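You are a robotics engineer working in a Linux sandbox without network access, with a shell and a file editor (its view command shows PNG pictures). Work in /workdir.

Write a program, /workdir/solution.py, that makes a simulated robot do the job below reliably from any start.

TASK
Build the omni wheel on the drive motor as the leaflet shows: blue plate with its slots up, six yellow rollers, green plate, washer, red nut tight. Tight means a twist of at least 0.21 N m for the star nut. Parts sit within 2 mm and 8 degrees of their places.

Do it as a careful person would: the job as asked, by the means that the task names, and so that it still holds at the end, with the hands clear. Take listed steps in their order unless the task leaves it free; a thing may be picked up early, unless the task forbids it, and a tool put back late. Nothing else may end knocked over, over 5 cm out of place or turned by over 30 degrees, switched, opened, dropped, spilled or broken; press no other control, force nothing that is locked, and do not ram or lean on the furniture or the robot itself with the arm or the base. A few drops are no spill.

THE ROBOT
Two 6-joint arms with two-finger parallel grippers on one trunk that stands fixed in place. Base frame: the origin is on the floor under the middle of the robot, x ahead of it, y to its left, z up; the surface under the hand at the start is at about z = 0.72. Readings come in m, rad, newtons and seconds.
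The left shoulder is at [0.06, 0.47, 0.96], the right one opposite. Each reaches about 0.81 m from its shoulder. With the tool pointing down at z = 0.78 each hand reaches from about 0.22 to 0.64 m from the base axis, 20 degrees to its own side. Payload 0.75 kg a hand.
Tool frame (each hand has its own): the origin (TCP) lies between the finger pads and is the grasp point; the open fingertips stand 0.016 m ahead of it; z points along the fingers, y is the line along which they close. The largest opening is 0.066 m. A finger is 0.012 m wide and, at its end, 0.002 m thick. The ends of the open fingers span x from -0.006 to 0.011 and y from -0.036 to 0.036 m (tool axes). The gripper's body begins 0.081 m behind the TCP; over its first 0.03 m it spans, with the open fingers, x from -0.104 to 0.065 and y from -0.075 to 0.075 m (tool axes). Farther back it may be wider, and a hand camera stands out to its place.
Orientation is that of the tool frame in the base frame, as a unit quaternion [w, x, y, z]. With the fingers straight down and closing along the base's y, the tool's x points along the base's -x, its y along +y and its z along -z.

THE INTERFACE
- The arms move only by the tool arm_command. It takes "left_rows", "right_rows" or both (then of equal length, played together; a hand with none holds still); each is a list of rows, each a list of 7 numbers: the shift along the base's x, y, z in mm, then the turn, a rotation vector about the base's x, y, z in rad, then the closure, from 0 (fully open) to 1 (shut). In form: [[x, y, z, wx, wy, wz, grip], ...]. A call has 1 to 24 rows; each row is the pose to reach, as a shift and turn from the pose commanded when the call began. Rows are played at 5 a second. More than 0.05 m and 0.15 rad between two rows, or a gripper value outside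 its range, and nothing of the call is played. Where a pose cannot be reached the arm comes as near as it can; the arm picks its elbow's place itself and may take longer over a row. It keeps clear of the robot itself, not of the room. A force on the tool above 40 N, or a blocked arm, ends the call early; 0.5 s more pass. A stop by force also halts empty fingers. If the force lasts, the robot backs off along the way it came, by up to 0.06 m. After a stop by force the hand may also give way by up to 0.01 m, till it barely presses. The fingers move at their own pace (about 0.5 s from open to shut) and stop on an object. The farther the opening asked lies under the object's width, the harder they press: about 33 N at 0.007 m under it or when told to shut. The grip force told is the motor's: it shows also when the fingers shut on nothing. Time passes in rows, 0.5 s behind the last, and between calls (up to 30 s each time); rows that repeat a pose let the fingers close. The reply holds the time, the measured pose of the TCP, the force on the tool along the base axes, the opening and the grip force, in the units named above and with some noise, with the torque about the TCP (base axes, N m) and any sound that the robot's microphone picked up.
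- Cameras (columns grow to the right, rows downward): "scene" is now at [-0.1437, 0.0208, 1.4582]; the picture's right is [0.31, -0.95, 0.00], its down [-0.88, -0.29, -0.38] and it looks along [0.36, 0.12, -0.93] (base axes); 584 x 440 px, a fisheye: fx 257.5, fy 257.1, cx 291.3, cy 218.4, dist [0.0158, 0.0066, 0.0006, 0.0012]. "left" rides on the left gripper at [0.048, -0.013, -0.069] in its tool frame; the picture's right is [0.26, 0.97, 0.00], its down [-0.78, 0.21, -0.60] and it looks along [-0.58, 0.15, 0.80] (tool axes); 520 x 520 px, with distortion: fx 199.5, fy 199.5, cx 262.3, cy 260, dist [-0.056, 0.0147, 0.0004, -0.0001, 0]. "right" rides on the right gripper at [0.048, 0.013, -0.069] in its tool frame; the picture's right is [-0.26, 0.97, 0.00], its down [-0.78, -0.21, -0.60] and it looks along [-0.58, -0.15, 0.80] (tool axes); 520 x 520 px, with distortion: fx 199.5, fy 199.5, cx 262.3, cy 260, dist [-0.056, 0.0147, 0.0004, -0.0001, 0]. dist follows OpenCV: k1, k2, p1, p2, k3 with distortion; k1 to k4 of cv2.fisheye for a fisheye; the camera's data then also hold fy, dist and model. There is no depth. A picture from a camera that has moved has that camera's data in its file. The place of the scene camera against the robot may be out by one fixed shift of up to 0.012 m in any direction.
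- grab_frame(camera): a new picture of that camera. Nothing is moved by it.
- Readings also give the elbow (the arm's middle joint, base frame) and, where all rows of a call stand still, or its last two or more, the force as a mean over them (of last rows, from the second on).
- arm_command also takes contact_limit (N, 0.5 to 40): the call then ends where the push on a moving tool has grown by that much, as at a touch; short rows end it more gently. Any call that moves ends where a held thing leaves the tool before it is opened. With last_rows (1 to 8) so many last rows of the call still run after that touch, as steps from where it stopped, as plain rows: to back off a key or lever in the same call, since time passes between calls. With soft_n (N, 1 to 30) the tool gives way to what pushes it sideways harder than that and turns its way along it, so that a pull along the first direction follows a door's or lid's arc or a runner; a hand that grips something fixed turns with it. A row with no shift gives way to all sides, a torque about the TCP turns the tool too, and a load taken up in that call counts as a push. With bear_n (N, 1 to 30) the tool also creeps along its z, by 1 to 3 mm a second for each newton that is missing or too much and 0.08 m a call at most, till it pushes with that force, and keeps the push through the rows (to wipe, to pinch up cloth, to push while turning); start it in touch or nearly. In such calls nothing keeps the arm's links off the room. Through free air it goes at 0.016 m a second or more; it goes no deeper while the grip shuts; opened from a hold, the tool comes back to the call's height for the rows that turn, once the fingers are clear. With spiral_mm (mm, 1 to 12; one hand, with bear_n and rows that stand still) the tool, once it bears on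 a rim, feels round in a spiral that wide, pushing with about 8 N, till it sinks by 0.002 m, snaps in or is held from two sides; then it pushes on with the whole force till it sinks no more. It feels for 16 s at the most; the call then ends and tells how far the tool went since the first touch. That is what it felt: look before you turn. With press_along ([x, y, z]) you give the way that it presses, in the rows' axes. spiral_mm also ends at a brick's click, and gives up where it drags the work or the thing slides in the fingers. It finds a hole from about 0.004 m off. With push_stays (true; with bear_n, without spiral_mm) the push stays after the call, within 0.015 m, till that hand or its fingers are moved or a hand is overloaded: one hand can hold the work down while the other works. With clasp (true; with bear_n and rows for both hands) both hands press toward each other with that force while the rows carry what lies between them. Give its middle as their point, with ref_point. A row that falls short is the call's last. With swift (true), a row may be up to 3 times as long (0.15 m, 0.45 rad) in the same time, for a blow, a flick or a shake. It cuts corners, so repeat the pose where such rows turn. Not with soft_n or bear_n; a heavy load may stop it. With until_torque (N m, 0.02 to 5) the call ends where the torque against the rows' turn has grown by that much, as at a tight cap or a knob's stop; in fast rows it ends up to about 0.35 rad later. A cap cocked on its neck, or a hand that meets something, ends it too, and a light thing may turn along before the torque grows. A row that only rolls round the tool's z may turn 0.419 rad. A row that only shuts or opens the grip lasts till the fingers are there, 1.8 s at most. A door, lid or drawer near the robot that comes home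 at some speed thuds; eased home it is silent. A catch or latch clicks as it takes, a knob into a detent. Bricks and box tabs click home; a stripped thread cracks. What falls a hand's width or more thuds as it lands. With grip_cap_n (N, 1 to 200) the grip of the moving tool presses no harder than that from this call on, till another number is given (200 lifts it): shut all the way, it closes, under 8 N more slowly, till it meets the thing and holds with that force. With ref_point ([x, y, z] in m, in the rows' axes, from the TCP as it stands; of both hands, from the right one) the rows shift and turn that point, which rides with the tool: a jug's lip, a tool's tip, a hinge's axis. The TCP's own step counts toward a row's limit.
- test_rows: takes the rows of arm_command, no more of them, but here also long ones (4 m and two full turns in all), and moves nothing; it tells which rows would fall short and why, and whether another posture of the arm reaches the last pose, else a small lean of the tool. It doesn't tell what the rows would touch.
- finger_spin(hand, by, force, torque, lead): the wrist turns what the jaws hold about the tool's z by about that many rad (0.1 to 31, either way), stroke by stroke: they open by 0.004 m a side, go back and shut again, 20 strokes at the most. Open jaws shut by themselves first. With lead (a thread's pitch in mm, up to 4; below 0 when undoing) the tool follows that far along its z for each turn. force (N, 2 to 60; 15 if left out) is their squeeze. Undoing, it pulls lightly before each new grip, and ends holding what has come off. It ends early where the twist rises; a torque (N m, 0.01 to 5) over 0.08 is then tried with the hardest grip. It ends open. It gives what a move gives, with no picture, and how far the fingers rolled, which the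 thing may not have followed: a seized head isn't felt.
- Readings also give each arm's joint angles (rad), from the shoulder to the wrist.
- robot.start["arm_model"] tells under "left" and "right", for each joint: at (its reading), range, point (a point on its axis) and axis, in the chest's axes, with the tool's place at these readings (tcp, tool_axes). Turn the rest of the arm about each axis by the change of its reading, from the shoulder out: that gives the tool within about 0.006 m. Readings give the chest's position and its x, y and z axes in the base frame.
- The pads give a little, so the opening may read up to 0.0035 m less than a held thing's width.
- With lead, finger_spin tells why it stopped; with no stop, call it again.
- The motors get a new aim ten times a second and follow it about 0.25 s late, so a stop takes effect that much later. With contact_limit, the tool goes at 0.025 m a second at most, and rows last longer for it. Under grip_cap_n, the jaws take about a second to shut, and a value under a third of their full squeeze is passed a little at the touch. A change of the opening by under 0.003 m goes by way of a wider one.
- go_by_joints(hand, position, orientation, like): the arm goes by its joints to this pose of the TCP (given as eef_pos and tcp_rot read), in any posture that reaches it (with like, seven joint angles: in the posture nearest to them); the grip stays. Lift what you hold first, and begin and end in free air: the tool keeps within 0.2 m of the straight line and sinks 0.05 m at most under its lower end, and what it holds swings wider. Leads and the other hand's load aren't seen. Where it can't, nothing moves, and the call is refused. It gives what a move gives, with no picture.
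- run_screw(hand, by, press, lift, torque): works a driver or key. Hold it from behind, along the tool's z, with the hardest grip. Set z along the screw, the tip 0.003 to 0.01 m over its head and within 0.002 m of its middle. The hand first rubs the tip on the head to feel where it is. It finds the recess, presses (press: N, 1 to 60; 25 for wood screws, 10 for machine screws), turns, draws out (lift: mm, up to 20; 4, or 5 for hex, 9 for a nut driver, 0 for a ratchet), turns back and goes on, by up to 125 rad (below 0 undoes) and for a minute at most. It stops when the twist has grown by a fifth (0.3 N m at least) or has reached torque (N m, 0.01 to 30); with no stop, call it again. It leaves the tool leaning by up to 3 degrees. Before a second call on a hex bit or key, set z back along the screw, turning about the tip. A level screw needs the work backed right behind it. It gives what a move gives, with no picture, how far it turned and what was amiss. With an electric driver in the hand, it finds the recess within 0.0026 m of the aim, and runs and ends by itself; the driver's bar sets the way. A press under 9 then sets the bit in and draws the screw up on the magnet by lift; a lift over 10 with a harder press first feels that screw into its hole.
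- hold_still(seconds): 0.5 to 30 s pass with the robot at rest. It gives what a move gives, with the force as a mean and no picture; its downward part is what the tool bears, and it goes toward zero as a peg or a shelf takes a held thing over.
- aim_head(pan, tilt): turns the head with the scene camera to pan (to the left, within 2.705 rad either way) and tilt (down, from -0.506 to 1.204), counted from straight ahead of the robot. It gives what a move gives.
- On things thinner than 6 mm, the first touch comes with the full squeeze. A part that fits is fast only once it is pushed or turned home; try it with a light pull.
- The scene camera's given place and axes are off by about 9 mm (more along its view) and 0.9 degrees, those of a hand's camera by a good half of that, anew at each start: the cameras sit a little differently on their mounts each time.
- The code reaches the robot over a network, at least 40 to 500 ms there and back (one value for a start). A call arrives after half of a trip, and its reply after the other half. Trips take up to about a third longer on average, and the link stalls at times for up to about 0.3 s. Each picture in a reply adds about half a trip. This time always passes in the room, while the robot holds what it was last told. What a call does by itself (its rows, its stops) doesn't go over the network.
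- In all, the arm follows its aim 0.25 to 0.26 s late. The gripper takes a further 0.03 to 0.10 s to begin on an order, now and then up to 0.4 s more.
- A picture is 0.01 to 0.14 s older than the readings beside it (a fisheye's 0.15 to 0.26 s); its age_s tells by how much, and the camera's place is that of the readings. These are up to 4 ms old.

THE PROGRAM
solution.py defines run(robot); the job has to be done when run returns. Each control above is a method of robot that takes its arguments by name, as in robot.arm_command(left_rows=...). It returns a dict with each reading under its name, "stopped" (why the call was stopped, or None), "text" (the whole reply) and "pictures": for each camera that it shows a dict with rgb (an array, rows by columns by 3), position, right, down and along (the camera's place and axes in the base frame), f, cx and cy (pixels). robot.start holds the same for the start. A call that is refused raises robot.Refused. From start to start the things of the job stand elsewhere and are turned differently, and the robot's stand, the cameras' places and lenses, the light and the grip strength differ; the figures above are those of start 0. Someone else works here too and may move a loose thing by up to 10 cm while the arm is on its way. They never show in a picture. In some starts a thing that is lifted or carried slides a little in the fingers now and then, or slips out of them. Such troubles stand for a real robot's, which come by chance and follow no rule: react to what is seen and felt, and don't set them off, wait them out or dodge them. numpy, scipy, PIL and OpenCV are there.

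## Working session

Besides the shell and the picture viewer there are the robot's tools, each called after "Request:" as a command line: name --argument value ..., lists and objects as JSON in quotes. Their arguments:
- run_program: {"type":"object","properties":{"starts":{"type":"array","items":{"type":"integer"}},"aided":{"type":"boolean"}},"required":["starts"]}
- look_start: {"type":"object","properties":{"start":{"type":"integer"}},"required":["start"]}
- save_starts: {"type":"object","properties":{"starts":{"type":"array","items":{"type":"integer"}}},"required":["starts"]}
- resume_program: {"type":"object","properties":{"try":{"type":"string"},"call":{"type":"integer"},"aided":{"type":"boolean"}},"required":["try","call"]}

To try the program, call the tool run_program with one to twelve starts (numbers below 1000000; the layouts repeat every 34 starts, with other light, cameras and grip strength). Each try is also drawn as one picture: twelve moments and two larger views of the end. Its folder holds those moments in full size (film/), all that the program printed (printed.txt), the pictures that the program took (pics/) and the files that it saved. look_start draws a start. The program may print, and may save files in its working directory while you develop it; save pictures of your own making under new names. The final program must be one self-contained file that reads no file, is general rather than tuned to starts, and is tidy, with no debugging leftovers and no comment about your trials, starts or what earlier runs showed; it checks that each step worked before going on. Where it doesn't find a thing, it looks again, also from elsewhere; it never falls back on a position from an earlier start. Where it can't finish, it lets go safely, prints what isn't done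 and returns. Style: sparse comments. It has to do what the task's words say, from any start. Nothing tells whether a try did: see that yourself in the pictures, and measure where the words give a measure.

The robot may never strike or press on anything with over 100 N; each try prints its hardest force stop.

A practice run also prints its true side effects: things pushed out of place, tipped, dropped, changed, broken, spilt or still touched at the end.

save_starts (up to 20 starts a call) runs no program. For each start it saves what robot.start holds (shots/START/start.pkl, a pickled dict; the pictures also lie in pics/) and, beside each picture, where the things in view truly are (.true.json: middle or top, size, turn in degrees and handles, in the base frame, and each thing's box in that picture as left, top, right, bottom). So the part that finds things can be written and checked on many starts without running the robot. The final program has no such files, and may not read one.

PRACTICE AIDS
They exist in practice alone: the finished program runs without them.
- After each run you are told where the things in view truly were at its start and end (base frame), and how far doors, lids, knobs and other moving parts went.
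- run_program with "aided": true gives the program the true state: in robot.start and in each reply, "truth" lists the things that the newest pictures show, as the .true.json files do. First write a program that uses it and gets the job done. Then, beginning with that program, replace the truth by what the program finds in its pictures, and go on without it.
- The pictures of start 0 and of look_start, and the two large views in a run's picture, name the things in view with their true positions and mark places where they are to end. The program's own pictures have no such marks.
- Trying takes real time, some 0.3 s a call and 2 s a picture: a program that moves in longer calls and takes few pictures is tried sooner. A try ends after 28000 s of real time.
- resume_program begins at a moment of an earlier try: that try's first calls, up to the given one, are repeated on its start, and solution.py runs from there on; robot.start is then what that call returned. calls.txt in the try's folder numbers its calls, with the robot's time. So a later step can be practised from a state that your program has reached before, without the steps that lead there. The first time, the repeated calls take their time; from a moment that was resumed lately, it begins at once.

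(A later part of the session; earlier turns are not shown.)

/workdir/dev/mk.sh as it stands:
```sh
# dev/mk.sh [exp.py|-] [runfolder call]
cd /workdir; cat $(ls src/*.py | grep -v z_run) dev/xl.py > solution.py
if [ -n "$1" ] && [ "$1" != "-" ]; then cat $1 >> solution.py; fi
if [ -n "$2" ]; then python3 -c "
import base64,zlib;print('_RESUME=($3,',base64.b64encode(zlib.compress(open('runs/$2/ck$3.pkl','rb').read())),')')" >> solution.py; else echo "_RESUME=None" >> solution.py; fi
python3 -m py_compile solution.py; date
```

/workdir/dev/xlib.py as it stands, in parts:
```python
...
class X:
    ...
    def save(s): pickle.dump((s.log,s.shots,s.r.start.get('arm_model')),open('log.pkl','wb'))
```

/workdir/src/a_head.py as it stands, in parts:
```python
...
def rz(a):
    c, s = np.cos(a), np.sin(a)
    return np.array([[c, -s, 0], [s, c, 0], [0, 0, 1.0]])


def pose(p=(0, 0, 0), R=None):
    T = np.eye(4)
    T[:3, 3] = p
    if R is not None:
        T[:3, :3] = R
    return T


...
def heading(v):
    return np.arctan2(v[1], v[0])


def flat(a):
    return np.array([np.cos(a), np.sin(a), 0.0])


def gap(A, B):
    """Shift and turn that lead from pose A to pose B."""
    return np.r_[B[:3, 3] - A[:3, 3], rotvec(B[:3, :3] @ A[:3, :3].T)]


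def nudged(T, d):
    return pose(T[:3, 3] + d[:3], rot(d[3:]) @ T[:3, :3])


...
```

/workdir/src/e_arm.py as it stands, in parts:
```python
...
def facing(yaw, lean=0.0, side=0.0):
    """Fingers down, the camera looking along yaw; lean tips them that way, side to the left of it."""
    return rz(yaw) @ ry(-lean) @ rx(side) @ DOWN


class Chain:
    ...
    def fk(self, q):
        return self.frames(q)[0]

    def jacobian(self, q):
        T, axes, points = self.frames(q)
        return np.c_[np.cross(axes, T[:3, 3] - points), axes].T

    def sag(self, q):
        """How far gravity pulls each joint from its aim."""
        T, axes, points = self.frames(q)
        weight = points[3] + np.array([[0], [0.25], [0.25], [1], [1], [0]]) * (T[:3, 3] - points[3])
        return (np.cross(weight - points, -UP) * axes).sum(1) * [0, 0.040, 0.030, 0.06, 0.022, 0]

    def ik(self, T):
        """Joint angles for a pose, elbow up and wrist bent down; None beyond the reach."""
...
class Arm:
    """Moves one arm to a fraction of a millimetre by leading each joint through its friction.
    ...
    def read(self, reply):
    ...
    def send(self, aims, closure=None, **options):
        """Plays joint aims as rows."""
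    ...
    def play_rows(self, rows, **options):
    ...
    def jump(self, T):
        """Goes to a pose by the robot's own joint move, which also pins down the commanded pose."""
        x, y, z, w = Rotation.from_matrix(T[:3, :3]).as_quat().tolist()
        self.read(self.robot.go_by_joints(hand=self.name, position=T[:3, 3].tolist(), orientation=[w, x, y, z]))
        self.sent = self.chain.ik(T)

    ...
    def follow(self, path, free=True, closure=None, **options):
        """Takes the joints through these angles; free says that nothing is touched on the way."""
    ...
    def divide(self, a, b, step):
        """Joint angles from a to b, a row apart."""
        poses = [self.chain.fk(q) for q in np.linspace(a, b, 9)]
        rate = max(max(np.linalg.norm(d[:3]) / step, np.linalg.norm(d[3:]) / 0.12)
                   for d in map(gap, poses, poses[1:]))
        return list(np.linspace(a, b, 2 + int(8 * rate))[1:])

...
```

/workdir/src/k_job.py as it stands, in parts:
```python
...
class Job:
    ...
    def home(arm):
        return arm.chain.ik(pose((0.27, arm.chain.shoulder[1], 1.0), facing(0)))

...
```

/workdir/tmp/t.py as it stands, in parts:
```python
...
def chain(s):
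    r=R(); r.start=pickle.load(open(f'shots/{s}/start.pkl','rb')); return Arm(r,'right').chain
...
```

```bash
cd /workdir; cat > tmp/e.py <<'E'
def main(job):
    a=job.arms[1]; ch=a.chain; robot=job.robot
    for x in job.arms:
        x.jump(x.chain.fk(x.q+[0,-0.15,0.12,0,0.03,0])); x.follow(x.divide(x.q,job.home(x),0.045))
    P=np.array([0.35,-0.15,0.92]); az=heading(P-ch.shoulder); q0=ch.ik(pose(P,facing(az,0.35))); a.follow(a.divide(a.q,q0,0.04)); D=[]
    d=np.r_[0,0,0,flat(az+np.pi/2)]
    def sweep(mode,f,n=24,step=1.5e-3):
        a.jump(ch.fk(q0)); T=nudged(ch.fk(q0),d*0.05); a.send([ch.ik(T)]*2)
        for i in range(n):
            T=nudged(T,d*step); f(T,d*step); D.append(np.r_[mode,a.reply['clock'],a.sent,a.q,a.reply['right_wrist_force'],a.reply['right_ft_torque']])
    def rows(n,**k):
        def f(T,e): a.play_rows(np.array([e]*n),**k); a.sent=ch.ik(T)
        return f
    def wig(T,e): a.play_rows(np.array([e,e+[0,0,3e-4,0,0,0],e,e])); a.sent=ch.ik(T)
    sweep(0,lambda T,e:a.jump(T))
    sweep(1,rows(1)); sweep(2,rows(8)); sweep(3,rows(2,ref_point=[0,0,0.0001])); sweep(4,rows(2,swift=True)); sweep(5,wig)
    np.save('D.npy',np.array(D))
E
sh dev/mk.sh tmp/e.py
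```

```text
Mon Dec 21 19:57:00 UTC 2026
```

Request:
run_program --starts '[0]' --aided true

```text
start 0: the program ran to its end; ended at 198 s after 161 calls; force stops 0; side effects: none; picture: runs/011_start0/film.png
truly, at the start (base frame, m): slotted plate middle [0.392, -0.138, 0.742], turned -71.0 degrees; wheel roller middle [0.278, 0.31, 0.73], turned -59.0 degrees; wheel roller middle [0.281, 0.178, 0.73], turned 8.0 degrees; wheel roller middle [0.286, 0.049, 0.73], turned -111.0 degrees; wheel roller middle [0.364, 0.063, 0.73], turned -4.0 degrees; wheel roller middle [0.332, 0.163, 0.739], turned 120.0 degrees; wheel roller middle [0.417, 0.138, 0.73], turned 88.0 degrees; cover plate middle [0.558, -0.148, 0.728], turned 31.0 degrees; thick washer middle [0.406, -0.222, 0.741], turned -81.0 degrees; star nut middle [0.355, -0.014, 0.732], turned 143.0 degrees; plate holder middle [0.397, -0.167, 0.731], turned -81.0 degrees; roller holder middle [0.355, 0.2, 0.726], turned -90.0 degrees; wheel leaflet middle [0.543, 0.301, 0.853], turned -90.0 degrees
truly, at the end (base frame, m): slotted plate middle [0.392, -0.138, 0.742], turned -71.0 degrees; wheel roller middle [0.278, 0.31, 0.73], turned -59.0 degrees; wheel roller middle [0.281, 0.178, 0.73], turned 8.0 degrees; wheel roller middle [0.286, 0.049, 0.73], turned -111.0 degrees; wheel roller middle [0.364, 0.063, 0.73], turned -4.0 degrees; wheel roller middle [0.332, 0.163, 0.739], turned 120.0 degrees; wheel roller middle [0.417, 0.138, 0.73], turned 88.0 degrees; cover plate middle [0.558, -0.148, 0.728], turned 31.0 degrees; thick washer middle [0.406, -0.222, 0.741], turned -81.0 degrees; star nut middle [0.355, -0.014, 0.732], turned 143.0 degrees; plate holder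 middle [0.397, -0.167, 0.731], turned -81.0 degrees; wheel leaflet middle [0.543, 0.301, 0.853], turned -90.0 degrees; roller holder middle [0.355, 0.2, 0.726], turned -90.0 degrees
real 226 sim 198 calls 161
```

```bash
cd /workdir; cat > tmp/t.py <<'E'
import numpy as np
np.set_printoptions(precision=1,suppress=True,linewidth=220,formatter={'float':lambda x:f'{x:4.0f}'})
D=np.load('runs/011_start0/D.npy')
for k in range(6):
    m=D[D[:,0]==k]; print(k,np.diff(m[:,1]).mean().round(2)); print((m[:,[5,6]]-m[:,[11,12]]).T*1e3)
E
python3 tmp/t.py
```

```text
0 0.81
[[  -3   -3   -2   -2   -2   -2   -3   -3   -2   -2   -2   -2   -2   -2   -2   -3   -3   -3   -3   -2   -3   -3   -3   -3]
 [   1    3    0    2    0    2   -0    2    0    2   -1    1    3    0    2   -0   -1    1    5   -1    2    4    2    4]]
1 0.81
[[  -2   -2   -1   -1   -2   -2   -2   -1   -2   -1   -1   -1   -1   -1   -2   -2   -2   -1   -1   -1   -2   -2   -2   -1]
 [   2    3    2    4    3    4    6    4    6    4    5    2    1    5    1    3    5    1    2    4    3    3    5    4]]
2 2.21
[[  -3   -3   -3   -3   -8   -8   -8   -8   -8    3    3    3    2    2    1    1   -1   -1   -1   -1   -1   -1    0   -4]
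 [   2    3    6    7   -1    0    3    5    6    1    2    4    0    2   -6   -4   -1    1    3    4    4    6    8   -3]]
3 1.01
[[   0    0    0    0   -0   -0    0    0   -1   -1   -1   -1   -0   -0   -1   -0   -0    0   -1   -1   -0   -1   -1   -0]
 [   2    4    1    3    4    5    2    4    3    5    3    4    4    6    0    3    5    1    3    5   -1    2    4    3]]
4 1.01
[[   3    2    2    2    2    0   -0   -0    0   -0   -0   -1   -1   -0   -0   -1   -1   -1   -0   -0   -0   -0    0   -3]
 [   5   -1    1    4    5   -5   -1   -3   -0    2    3    3    5   -2    0    3   -0    1    4    6    4    5    8   -5]]
5 1.41
[[  -2   -1   -1   -0   -1   -1    0    0   -0   -0   -1   -0   -1   -0   -0   -0   -0    0   -0   -1   -1   -1   -1   -1]
 [   2    3    1    3    1    3    3    4    2    4    2    4    2    3    6    0    2   -2   -0    3    1    3    5    7]]
```

```bash
cd /workdir; cat > tmp/e.py <<'E'
def main(job):
    a=job.arms[1]; ch=a.chain; robot=job.robot
    for x in job.arms:
        x.jump(x.chain.fk(x.q+[0,-0.15,0.12,0,0.03,0])); x.follow(x.divide(x.q,job.home(x),0.045))
    P=np.array([0.42,0.02,0.90]); az=heading(P-ch.shoulder); q0=ch.ik(pose(P,facing(az,0.3))); a.follow(a.divide(a.q,q0,0.04)); D=[]
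    for mode in range(6):
        rng=np.random.default_rng(1); x=q0.copy(); sg=np.ones(6)
        for i in range(16):
            sg=np.where(np.abs(x-q0)>0.025,-np.sign(x-q0),rng.choice([-1,1],6)); y=x+sg*(a.PLAY*2+rng.uniform(0.006,0.02,6)); before=a.q
            if mode==0: a.jump(ch.fk(y))
            if mode==1: a.send([y])
            if mode==2: a.send([y,y])
            if mode==3: a.send(list(np.linspace(x,y,4)[1:]))
            if mode==4: a.send([y,y],ref_point=[0,0,0.00001])
            if mode==5: a.send(list(np.linspace(x,y,9)[1:]))
            q1=a.q; a.play_rows(np.zeros((1,6))); x=y
            D.append(np.r_[mode,a.reply['clock'],y,a.q,sg,q1,ch.sag(a.q)])
    np.save('D.npy',np.array(D))
E
sh dev/mk.sh tmp/e.py
```

```text
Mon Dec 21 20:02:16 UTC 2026
```

Request:
run_program --starts '[31]' --aided true

```text
start 31: the program ran to its end; ended at 197 s after 197 calls; force stops 0; side effects: none; picture: runs/012_start31/film.png
truly, at the start (base frame, m): slotted plate middle [0.351, -0.147, 0.742], turned -60.0 degrees; wheel roller middle [0.327, 0.29, 0.73], turned -86.0 degrees; wheel roller middle [0.386, 0.041, 0.73], turned -158.0 degrees; wheel roller middle [0.318, 0.03, 0.73], turned -131.0 degrees; wheel roller middle [0.375, 0.284, 0.73], turned -120.0 degrees; wheel roller middle [0.361, -0.018, 0.73], turned 15.0 degrees; wheel roller middle [0.471, -0.145, 0.731], turned -166.0 degrees; cover plate middle [0.544, -0.203, 0.728], turned -98.0 degrees; thick washer middle [0.381, -0.227, 0.741], turned -70.0 degrees; star nut middle [0.566, -0.346, 0.732], turned 82.0 degrees; plate holder middle [0.362, -0.175, 0.731], turned -70.0 degrees; roller holder middle [0.355, 0.15, 0.726], turned -90.0 degrees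; wheel leaflet middle [0.541, 0.255, 0.853], turned -90.0 degrees
truly, at the end (base frame, m): slotted plate middle [0.351, -0.147, 0.742], turned -60.0 degrees; wheel roller middle [0.327, 0.29, 0.73], turned -86.0 degrees; wheel roller middle [0.386, 0.041, 0.73], turned -158.0 degrees; wheel roller middle [0.318, 0.03, 0.73], turned -131.0 degrees; wheel roller middle [0.375, 0.284, 0.73], turned -120.0 degrees; wheel roller middle [0.361, -0.018, 0.73], turned 15.0 degrees; wheel roller middle [0.471, -0.145, 0.731], turned -166.0 degrees; cover plate middle [0.544, -0.203, 0.728], turned -98.0 degrees; thick washer middle [0.381, -0.227, 0.741], turned -70.0 degrees; star nut middle [0.566, -0.346, 0.732], turned 82.0 degrees; roller holder middle [0.355, 0.15, 0.726], turned -90.0 degrees; plate holder middle [0.362, -0.175, 0.731], turned -70.0 degrees; wheel leaflet middle [0.541, 0.255, 0.853], turned -90.0 degrees
real 243 sim 197 calls 197
```

```bash
cd /workdir; cat > tmp/t.py <<'E'
import numpy as np
np.set_printoptions(precision=1,suppress=True,linewidth=220,formatter={'float':lambda x:f'{x:5.1f}'})
D=np.load('runs/012_start31/D.npy')
for k in range(6):
    m=D[D[:,0]==k][1:]; sl=(m[:,2:8]-m[:,8:14]+m[:,26:32])*1e3; sg=m[:,14:20]; o=[]
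    for j in range(6):
        A=np.c_[np.ones(len(m)),sg[:,j]]; c=np.linalg.lstsq(A,sl[:,j],rcond=None)[0]; o.append([*c,np.std(sl[:,j]-A@c)])
    o=np.array(o); print(k,'mid',o[:,0],'half',o[:,1],'rms',o[:,2],'late',((m[:,8:14]-m[:,20:26])*sg).mean(0)*1e3)
E
python3 tmp/t.py
```

```text
0 mid [ -0.3  -1.9  -0.4   0.1  -1.4  -0.6] half [  5.0  15.2   6.4   1.8   1.7   5.6] rms [  1.4   1.6   3.2   2.3   2.8   2.1] late [  0.7   0.5   1.1   0.6   1.2   0.6]
1 mid [ -0.3  -3.9   3.7   0.9  -3.3  -0.4] half [  3.4  13.0   6.1   2.0  -0.4   2.3] rms [  2.3   2.6   5.2   2.0   3.9   2.9] late [  0.7   1.8   1.5   1.3   1.6   1.0]
2 mid [ -0.0  -6.3   5.6  -1.4  -4.4   0.4] half [  5.2  14.5   5.5   1.3   2.7   5.3] rms [  1.7   3.3   5.7   2.2   3.5   2.3] late [  0.1   0.3   0.7   0.1   0.3   0.3]
3 mid [  1.0  -5.1   4.7  -1.3  -5.0   0.7] half [  5.9  13.0   4.0   1.8   1.8   5.3] rms [  1.3   2.2   3.5   2.1   3.6   2.3] late [  0.2   1.3   1.3   0.8   0.4   0.9]
4 mid [  0.1 -12.4  20.4  -1.2 -13.0   0.1] half [  4.7  15.4   5.7   2.2   1.7   5.9] rms [  1.5   4.8  10.0   2.2   4.9   2.8] late [  0.3   0.5   0.7   0.5   0.5   0.2]
5 mid [  1.4  -9.0  12.4  -1.7  -9.9   2.1] half [  6.0  15.1   5.0   2.7   0.2   4.3] rms [  1.4   1.7   3.2   2.8   2.6   2.9] late [  0.1   0.7   0.4   0.2   0.2   0.3]
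```

```bash
cd /workdir; cat > tmp/t.py <<'E'
exec(open('dev/lib.py').read())
np.set_printoptions(precision=1,suppress=True,linewidth=220,formatter={'float':lambda x:f'{x:5.1f}'})
class R: pass
r=R(); r.start=pickle.load(open('shots/31/start.pkl','rb')); ch=Arm(r,'right').chain
D=np.load('runs/012_start31/D.npy')
sl=(D[:,2:8]-D[:,8:14]+D[:,26:32])*1e3; sg=D[:,14:20]; ok=np.arange(len(D))%16>0
Js=[ch.jacobian(q) for q in D[:,8:14]]
A=np.vstack([np.c_[J[:3],J[:3]*s] for J,s,o in zip(Js,sg,ok) if o]); b=np.concatenate([J[:3]@x for J,x,o in zip(Js,sl,ok) if o])
p0=np.r_[np.zeros(6),5,13,7,2,1.5,5]; c=p0+np.linalg.solve(A.T@A+0.01*np.eye(12),A.T@(b-A@p0)); print(c,'pos rms',np.std((b-A@c).reshape(-1,3),0))
dl=np.array([-J[3:]@(x-c[:6]-c[6:]*s) for J,x,s in zip(Js,sl,sg)])
for i in range(1,16): print(gap(ch.fk(D[i-1,2:8]),ch.fk(D[i,2:8]))[3:]*1e3,*[dl[16*k+i] for k in range(6)])
E
python3 tmp/t.py
```

```text
[  1.6  -1.9  -1.9  -5.2   4.0   0.0   5.0  13.8   5.6   0.8   0.8   5.0] pos rms [  1.1   1.0   1.2]
[ 56.0 -13.7  -1.1] [ -6.5   0.8   2.1] [ -6.4  -3.6   2.2] [-10.5   0.4   1.4] [ -1.5  -3.9   3.1] [  1.6  -9.0   2.5] [-12.7   0.1   1.8]
[  2.1 -25.3   2.3] [ -7.2   0.8   6.3] [ -7.4  -0.6   0.3] [ -6.7  -0.0   4.9] [ -9.5  -1.2   2.2] [ -7.1  -0.9   2.5] [ -7.5  -1.0   0.8]
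[  7.7 -23.1   0.8] [ -8.9   0.2   1.3] [ -5.0   1.7   1.5] [ -7.4   3.4   3.2] [ -6.4  -1.2  -0.9] [ -8.6   4.6   2.9] [ -9.0   3.7   1.6]
[ -1.6  16.0   4.8] [ -9.1  -3.2   0.6] [ -9.5  -3.4   5.3] [ -9.6   1.3   1.4] [-14.0   1.1   3.2] [ -5.6  -0.6   6.0] [-11.4  -1.2   7.2]
[  1.7  35.8  -8.8] [ -4.9  -3.8  -0.0] [ -6.6  -4.6   2.1] [ -4.2  -1.2   1.4] [ -6.3  -2.7   1.6] [ -6.7   1.9   4.6] [ -6.4   1.9   0.6]
[ 50.0 -63.6  -4.9] [-10.6  -3.1   3.0] [ -7.7  -1.2   3.9] [-11.4  -2.3   4.9] [ -2.4  -2.2   1.6] [ -7.1   1.9  -1.1] [ -6.5  -0.3   3.9]
[  0.3  22.6  -1.2] [ -8.7  -2.8   2.1] [-11.4  -3.6   3.7] [ -6.8  -1.2   1.2] [ -8.3   0.9  -0.0] [ -6.5  -3.3   0.5] [-11.8  -3.9   6.3]
[-84.1  43.6 -31.0] [ -5.0  -0.1   4.9] [-10.9   4.6  -4.3] [ -6.0   2.2   3.6] [ -2.7   3.0   2.1] [ -6.2   1.2   4.5] [ -6.1  -0.7   3.0]
[ -9.7  19.5  39.7] [ -1.6  -2.4   2.3] [ -6.5  -5.7   4.0] [ -6.8  -1.2   3.9] [ -3.5  -3.9   0.9] [ -1.9  -1.9   3.0] [ -7.7   1.6   0.9]
[-71.1  31.7   5.8] [ -2.7  -3.1   4.0] [ -8.0  -1.5   8.3] [ -0.4  -0.7   1.5] [ -6.7   2.6   3.4] [-12.9   4.9   5.6] [ -4.5   2.2   5.8]
[ 76.1 -42.7 -15.3] [ -9.6   0.3   1.0] [  2.6  -8.6   2.4] [  0.6  -6.4   3.8] [ -8.4  -0.3   5.8] [-11.9   0.9   2.7] [ -9.8   1.1   5.2]
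[ -0.6 -20.9   1.2] [ -3.3  -1.4  -0.7] [ -8.0   0.8   2.0] [ -8.8   3.9   2.3] [ -7.9   2.8   3.3] [ -5.8   0.9  -0.8] [ -7.1   2.8   2.1]
[ 51.8 -24.5  37.1] [ -6.9  -1.8   6.0] [ -0.5  -5.2   5.8] [ -5.5   2.0   2.9] [ -4.6   1.4   1.6] [-10.4  -0.9   1.4] [ -8.0  -0.1   2.9]
[  5.9 -26.4 -38.7] [ -6.0   1.7   0.1] [ -8.6  -2.6   0.6] [ -8.1  -1.0   3.8] [ -4.2  -1.8   4.8] [ -5.5   3.2   3.5] [ -4.7   6.1   7.2]
[-22.3  45.9   8.5] [ -4.7  -7.1   3.3] [ -7.0  -3.4   1.6] [ -7.1   0.9   3.2] [-14.3   5.0  -0.7] [ -4.5  -4.2   3.6] [ -5.3  -0.4  -2.9]
```

```bash
cd /workdir; cat > tmp/t.py <<'E'
exec(open('dev/lib.py').read())
np.set_printoptions(precision=1,suppress=True,linewidth=220,formatter={'float':lambda x:f'{x:5.1f}'})
class R: pass
r=R(); r.start=pickle.load(open('shots/31/start.pkl','rb')); ch=Arm(r,'right').chain
DD=np.load('runs/012_start31/D.npy')
for k in range(6):
    D=DD[DD[:,0]==k][1:]
    sl=(D[:,2:8]-D[:,8:14]+D[:,26:32])*1e3; sg=D[:,14:20]
    Js=[ch.jacobian(q) for q in D[:,8:14]]
    A=np.vstack([np.c_[J[:3],J[:3]*s] for J,s in zip(Js,sg)]); b=np.concatenate([J[:3]@x for J,x in zip(Js,sl)])
    p0=np.r_[np.zeros(6),5,13,7,2,1.5,5]; c=p0+np.linalg.solve(A.T@A+0.01*np.eye(12),A.T@(b-A@p0)); e=(b-A@c).reshape(-1,3)@rz(0.93)
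    print(k,c,'pos rms rad,tan,z',np.std(e,0))
    if k in(2,): print(e.T); print((sl*sg).T)
D=np.load('runs/009_start7/D.npy')
for k in(4,5):
    m=D[D[:,0]==k]; print((m[:,[3,4,6]]-m[:,[9,10,12]]).T*1e3)
E
python3 tmp/t.py
```

```text
0 [  0.1  -1.4  -1.6  -1.4  -0.1   0.0   4.8  14.3   6.9   1.4   1.1   5.0] pos rms rad,tan,z [  0.4   0.7   0.7]
1 [  0.0  -2.6   0.6  -0.1  -0.3   0.0   3.4  13.1   4.5   1.1   1.2   5.0] pos rms rad,tan,z [  0.9   1.2   0.8]
2 [  0.2  -4.4   1.6  -2.1   0.1  -0.0   4.9  14.4   6.0   2.0  -0.4   5.0] pos rms rad,tan,z [  0.8   0.9   1.5]
[[ -1.2   0.2   0.4   0.9  -0.6   0.9   1.1   0.1  -0.1  -1.0  -2.0   0.2  -0.0   0.4   0.4]
 [ -0.7   0.6  -0.8  -1.1   1.4   0.4  -0.1  -0.9  -1.8   0.2   1.2   0.1   0.6   0.5   0.5]
 [  2.4   1.4   1.3   0.6   0.7   0.7   0.3  -0.0  -0.2  -1.5  -4.4  -0.4   0.3  -0.6  -0.3]]
[[  3.1   5.7   3.9   7.0   7.9   6.0   5.3   6.3   1.7   4.2   2.8   5.2   7.0   4.9   6.5]
 [ 29.3  22.1   5.2  18.7   7.9  19.1  14.6   8.2  19.4   9.6  18.1   4.5  19.6  20.2   7.4]
 [ -7.9   9.5  -1.5   6.2   3.1   4.9  13.6  11.8   9.5  13.2  -8.1  -8.8   4.0  12.9  14.4]
 [  2.7   2.9   4.7   1.1  -1.6  -2.3   1.1   4.0   1.3   5.2  -0.5   3.6  -3.5   0.9  -1.6]
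 [ -5.3   1.5   7.1  -3.2   1.6   3.9   3.6  -5.5  -1.8  -2.3   5.6  15.0  -0.4   7.2   9.2]
 [  1.0   8.5   5.3   8.5   7.2   3.9   6.4   5.1   7.4   4.6   1.6   5.1   1.9   6.7   7.4]]
3 [  0.8  -2.4  -0.7  -0.7   0.8   0.0   6.0  13.2   4.6   0.2   1.0   5.0] pos rms rad,tan,z [  0.6   0.6   1.0]
4 [  0.1  -3.6   2.2  -1.4   6.2   0.0   4.8  13.1   5.9  -0.3   1.3   5.0] pos rms rad,tan,z [  1.5   0.7   1.4]
5 [  0.9  -3.1   0.3  -0.2   2.9  -0.0   6.1  14.5   5.9   0.5   0.9   5.0] pos rms rad,tan,z [  0.4   0.4   0.7]
[[ -6.0  -6.8  -5.6  -7.3  -6.6  -6.9  -6.7  -7.1  -8.3  -7.1  -6.4  -8.6  -5.7  -6.6  -7.9  -7.9  -6.6  -7.0  -4.1  -7.7]
 [-15.9 -18.1 -17.1 -14.4 -15.7 -16.5 -15.5 -13.3 -12.9 -15.6 -18.1 -13.8 -15.7 -16.9 -15.6 -15.4 -14.9 -17.1 -17.6 -17.0]
 [ -1.7   0.2  -0.0  -4.0  -1.4  -1.3  -2.5  -2.4  -2.6  -2.1  -1.3  -0.4  -1.4  -1.3  -3.3  -1.6  -3.3  -0.8  -2.1  -1.2]]
[[ -6.0  -7.4  -8.9  -8.3  -7.7  -8.1  -7.6  -7.0  -6.4  -7.9  -7.3  -8.7  -8.1  -9.5  -9.0  -8.4  -7.8  -8.2  -7.6  -7.0  -6.4  -9.8  -9.2  -8.7  -8.1  -9.5  -8.9  -9.3  -8.7  -8.1]
 [ -2.1  -1.5  -0.9  -2.3  -1.8  -1.2  -0.6  -1.0  -0.5   0.1   0.7  -0.8  -0.2   0.4  -1.1  -0.5   0.0  -0.4  -1.8  -1.3  -0.7  -2.2  -1.6  -1.1  -0.6  -2.0  -1.5  -0.9  -0.4  -0.9]
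 [ -4.8  -5.9  -6.1  -5.2  -6.4  -3.5  -4.6  -5.8  -6.9  -5.1  -6.2  -5.4  -6.5  -4.7  -5.8  -6.9  -6.1  -3.2  -3.4  -4.5  -3.7  -2.8  -3.9  -5.1  -4.2  -5.3  -5.5  -4.6  -3.8  -4.9]]
```

```bash
cd /workdir && ls && wc -l src/*.py dev/*
```

```text
__pycache__
dev
pics
runs
shots
solution.py
src
start0
tmp
   83 src/a_head.py
  107 src/b_view.py
   94 src/c_shape.py
  149 src/d_fit.py
  252 src/e_arm.py
   85 src/f_parts.py
  110 src/g_room.py
  163 src/h_gauge.py
  102 src/i_scene.py
  412 src/k_job.py
   42 dev/ba8.py
   39 dev/cam.py
   12 dev/close.py
   52 dev/exp008.py
   24 dev/fake.py
   82 dev/lib.py
    6 dev/mk.sh
   11 dev/parts.py
   67 dev/xl.py
   36 dev/xlib.py
 1928 total
```

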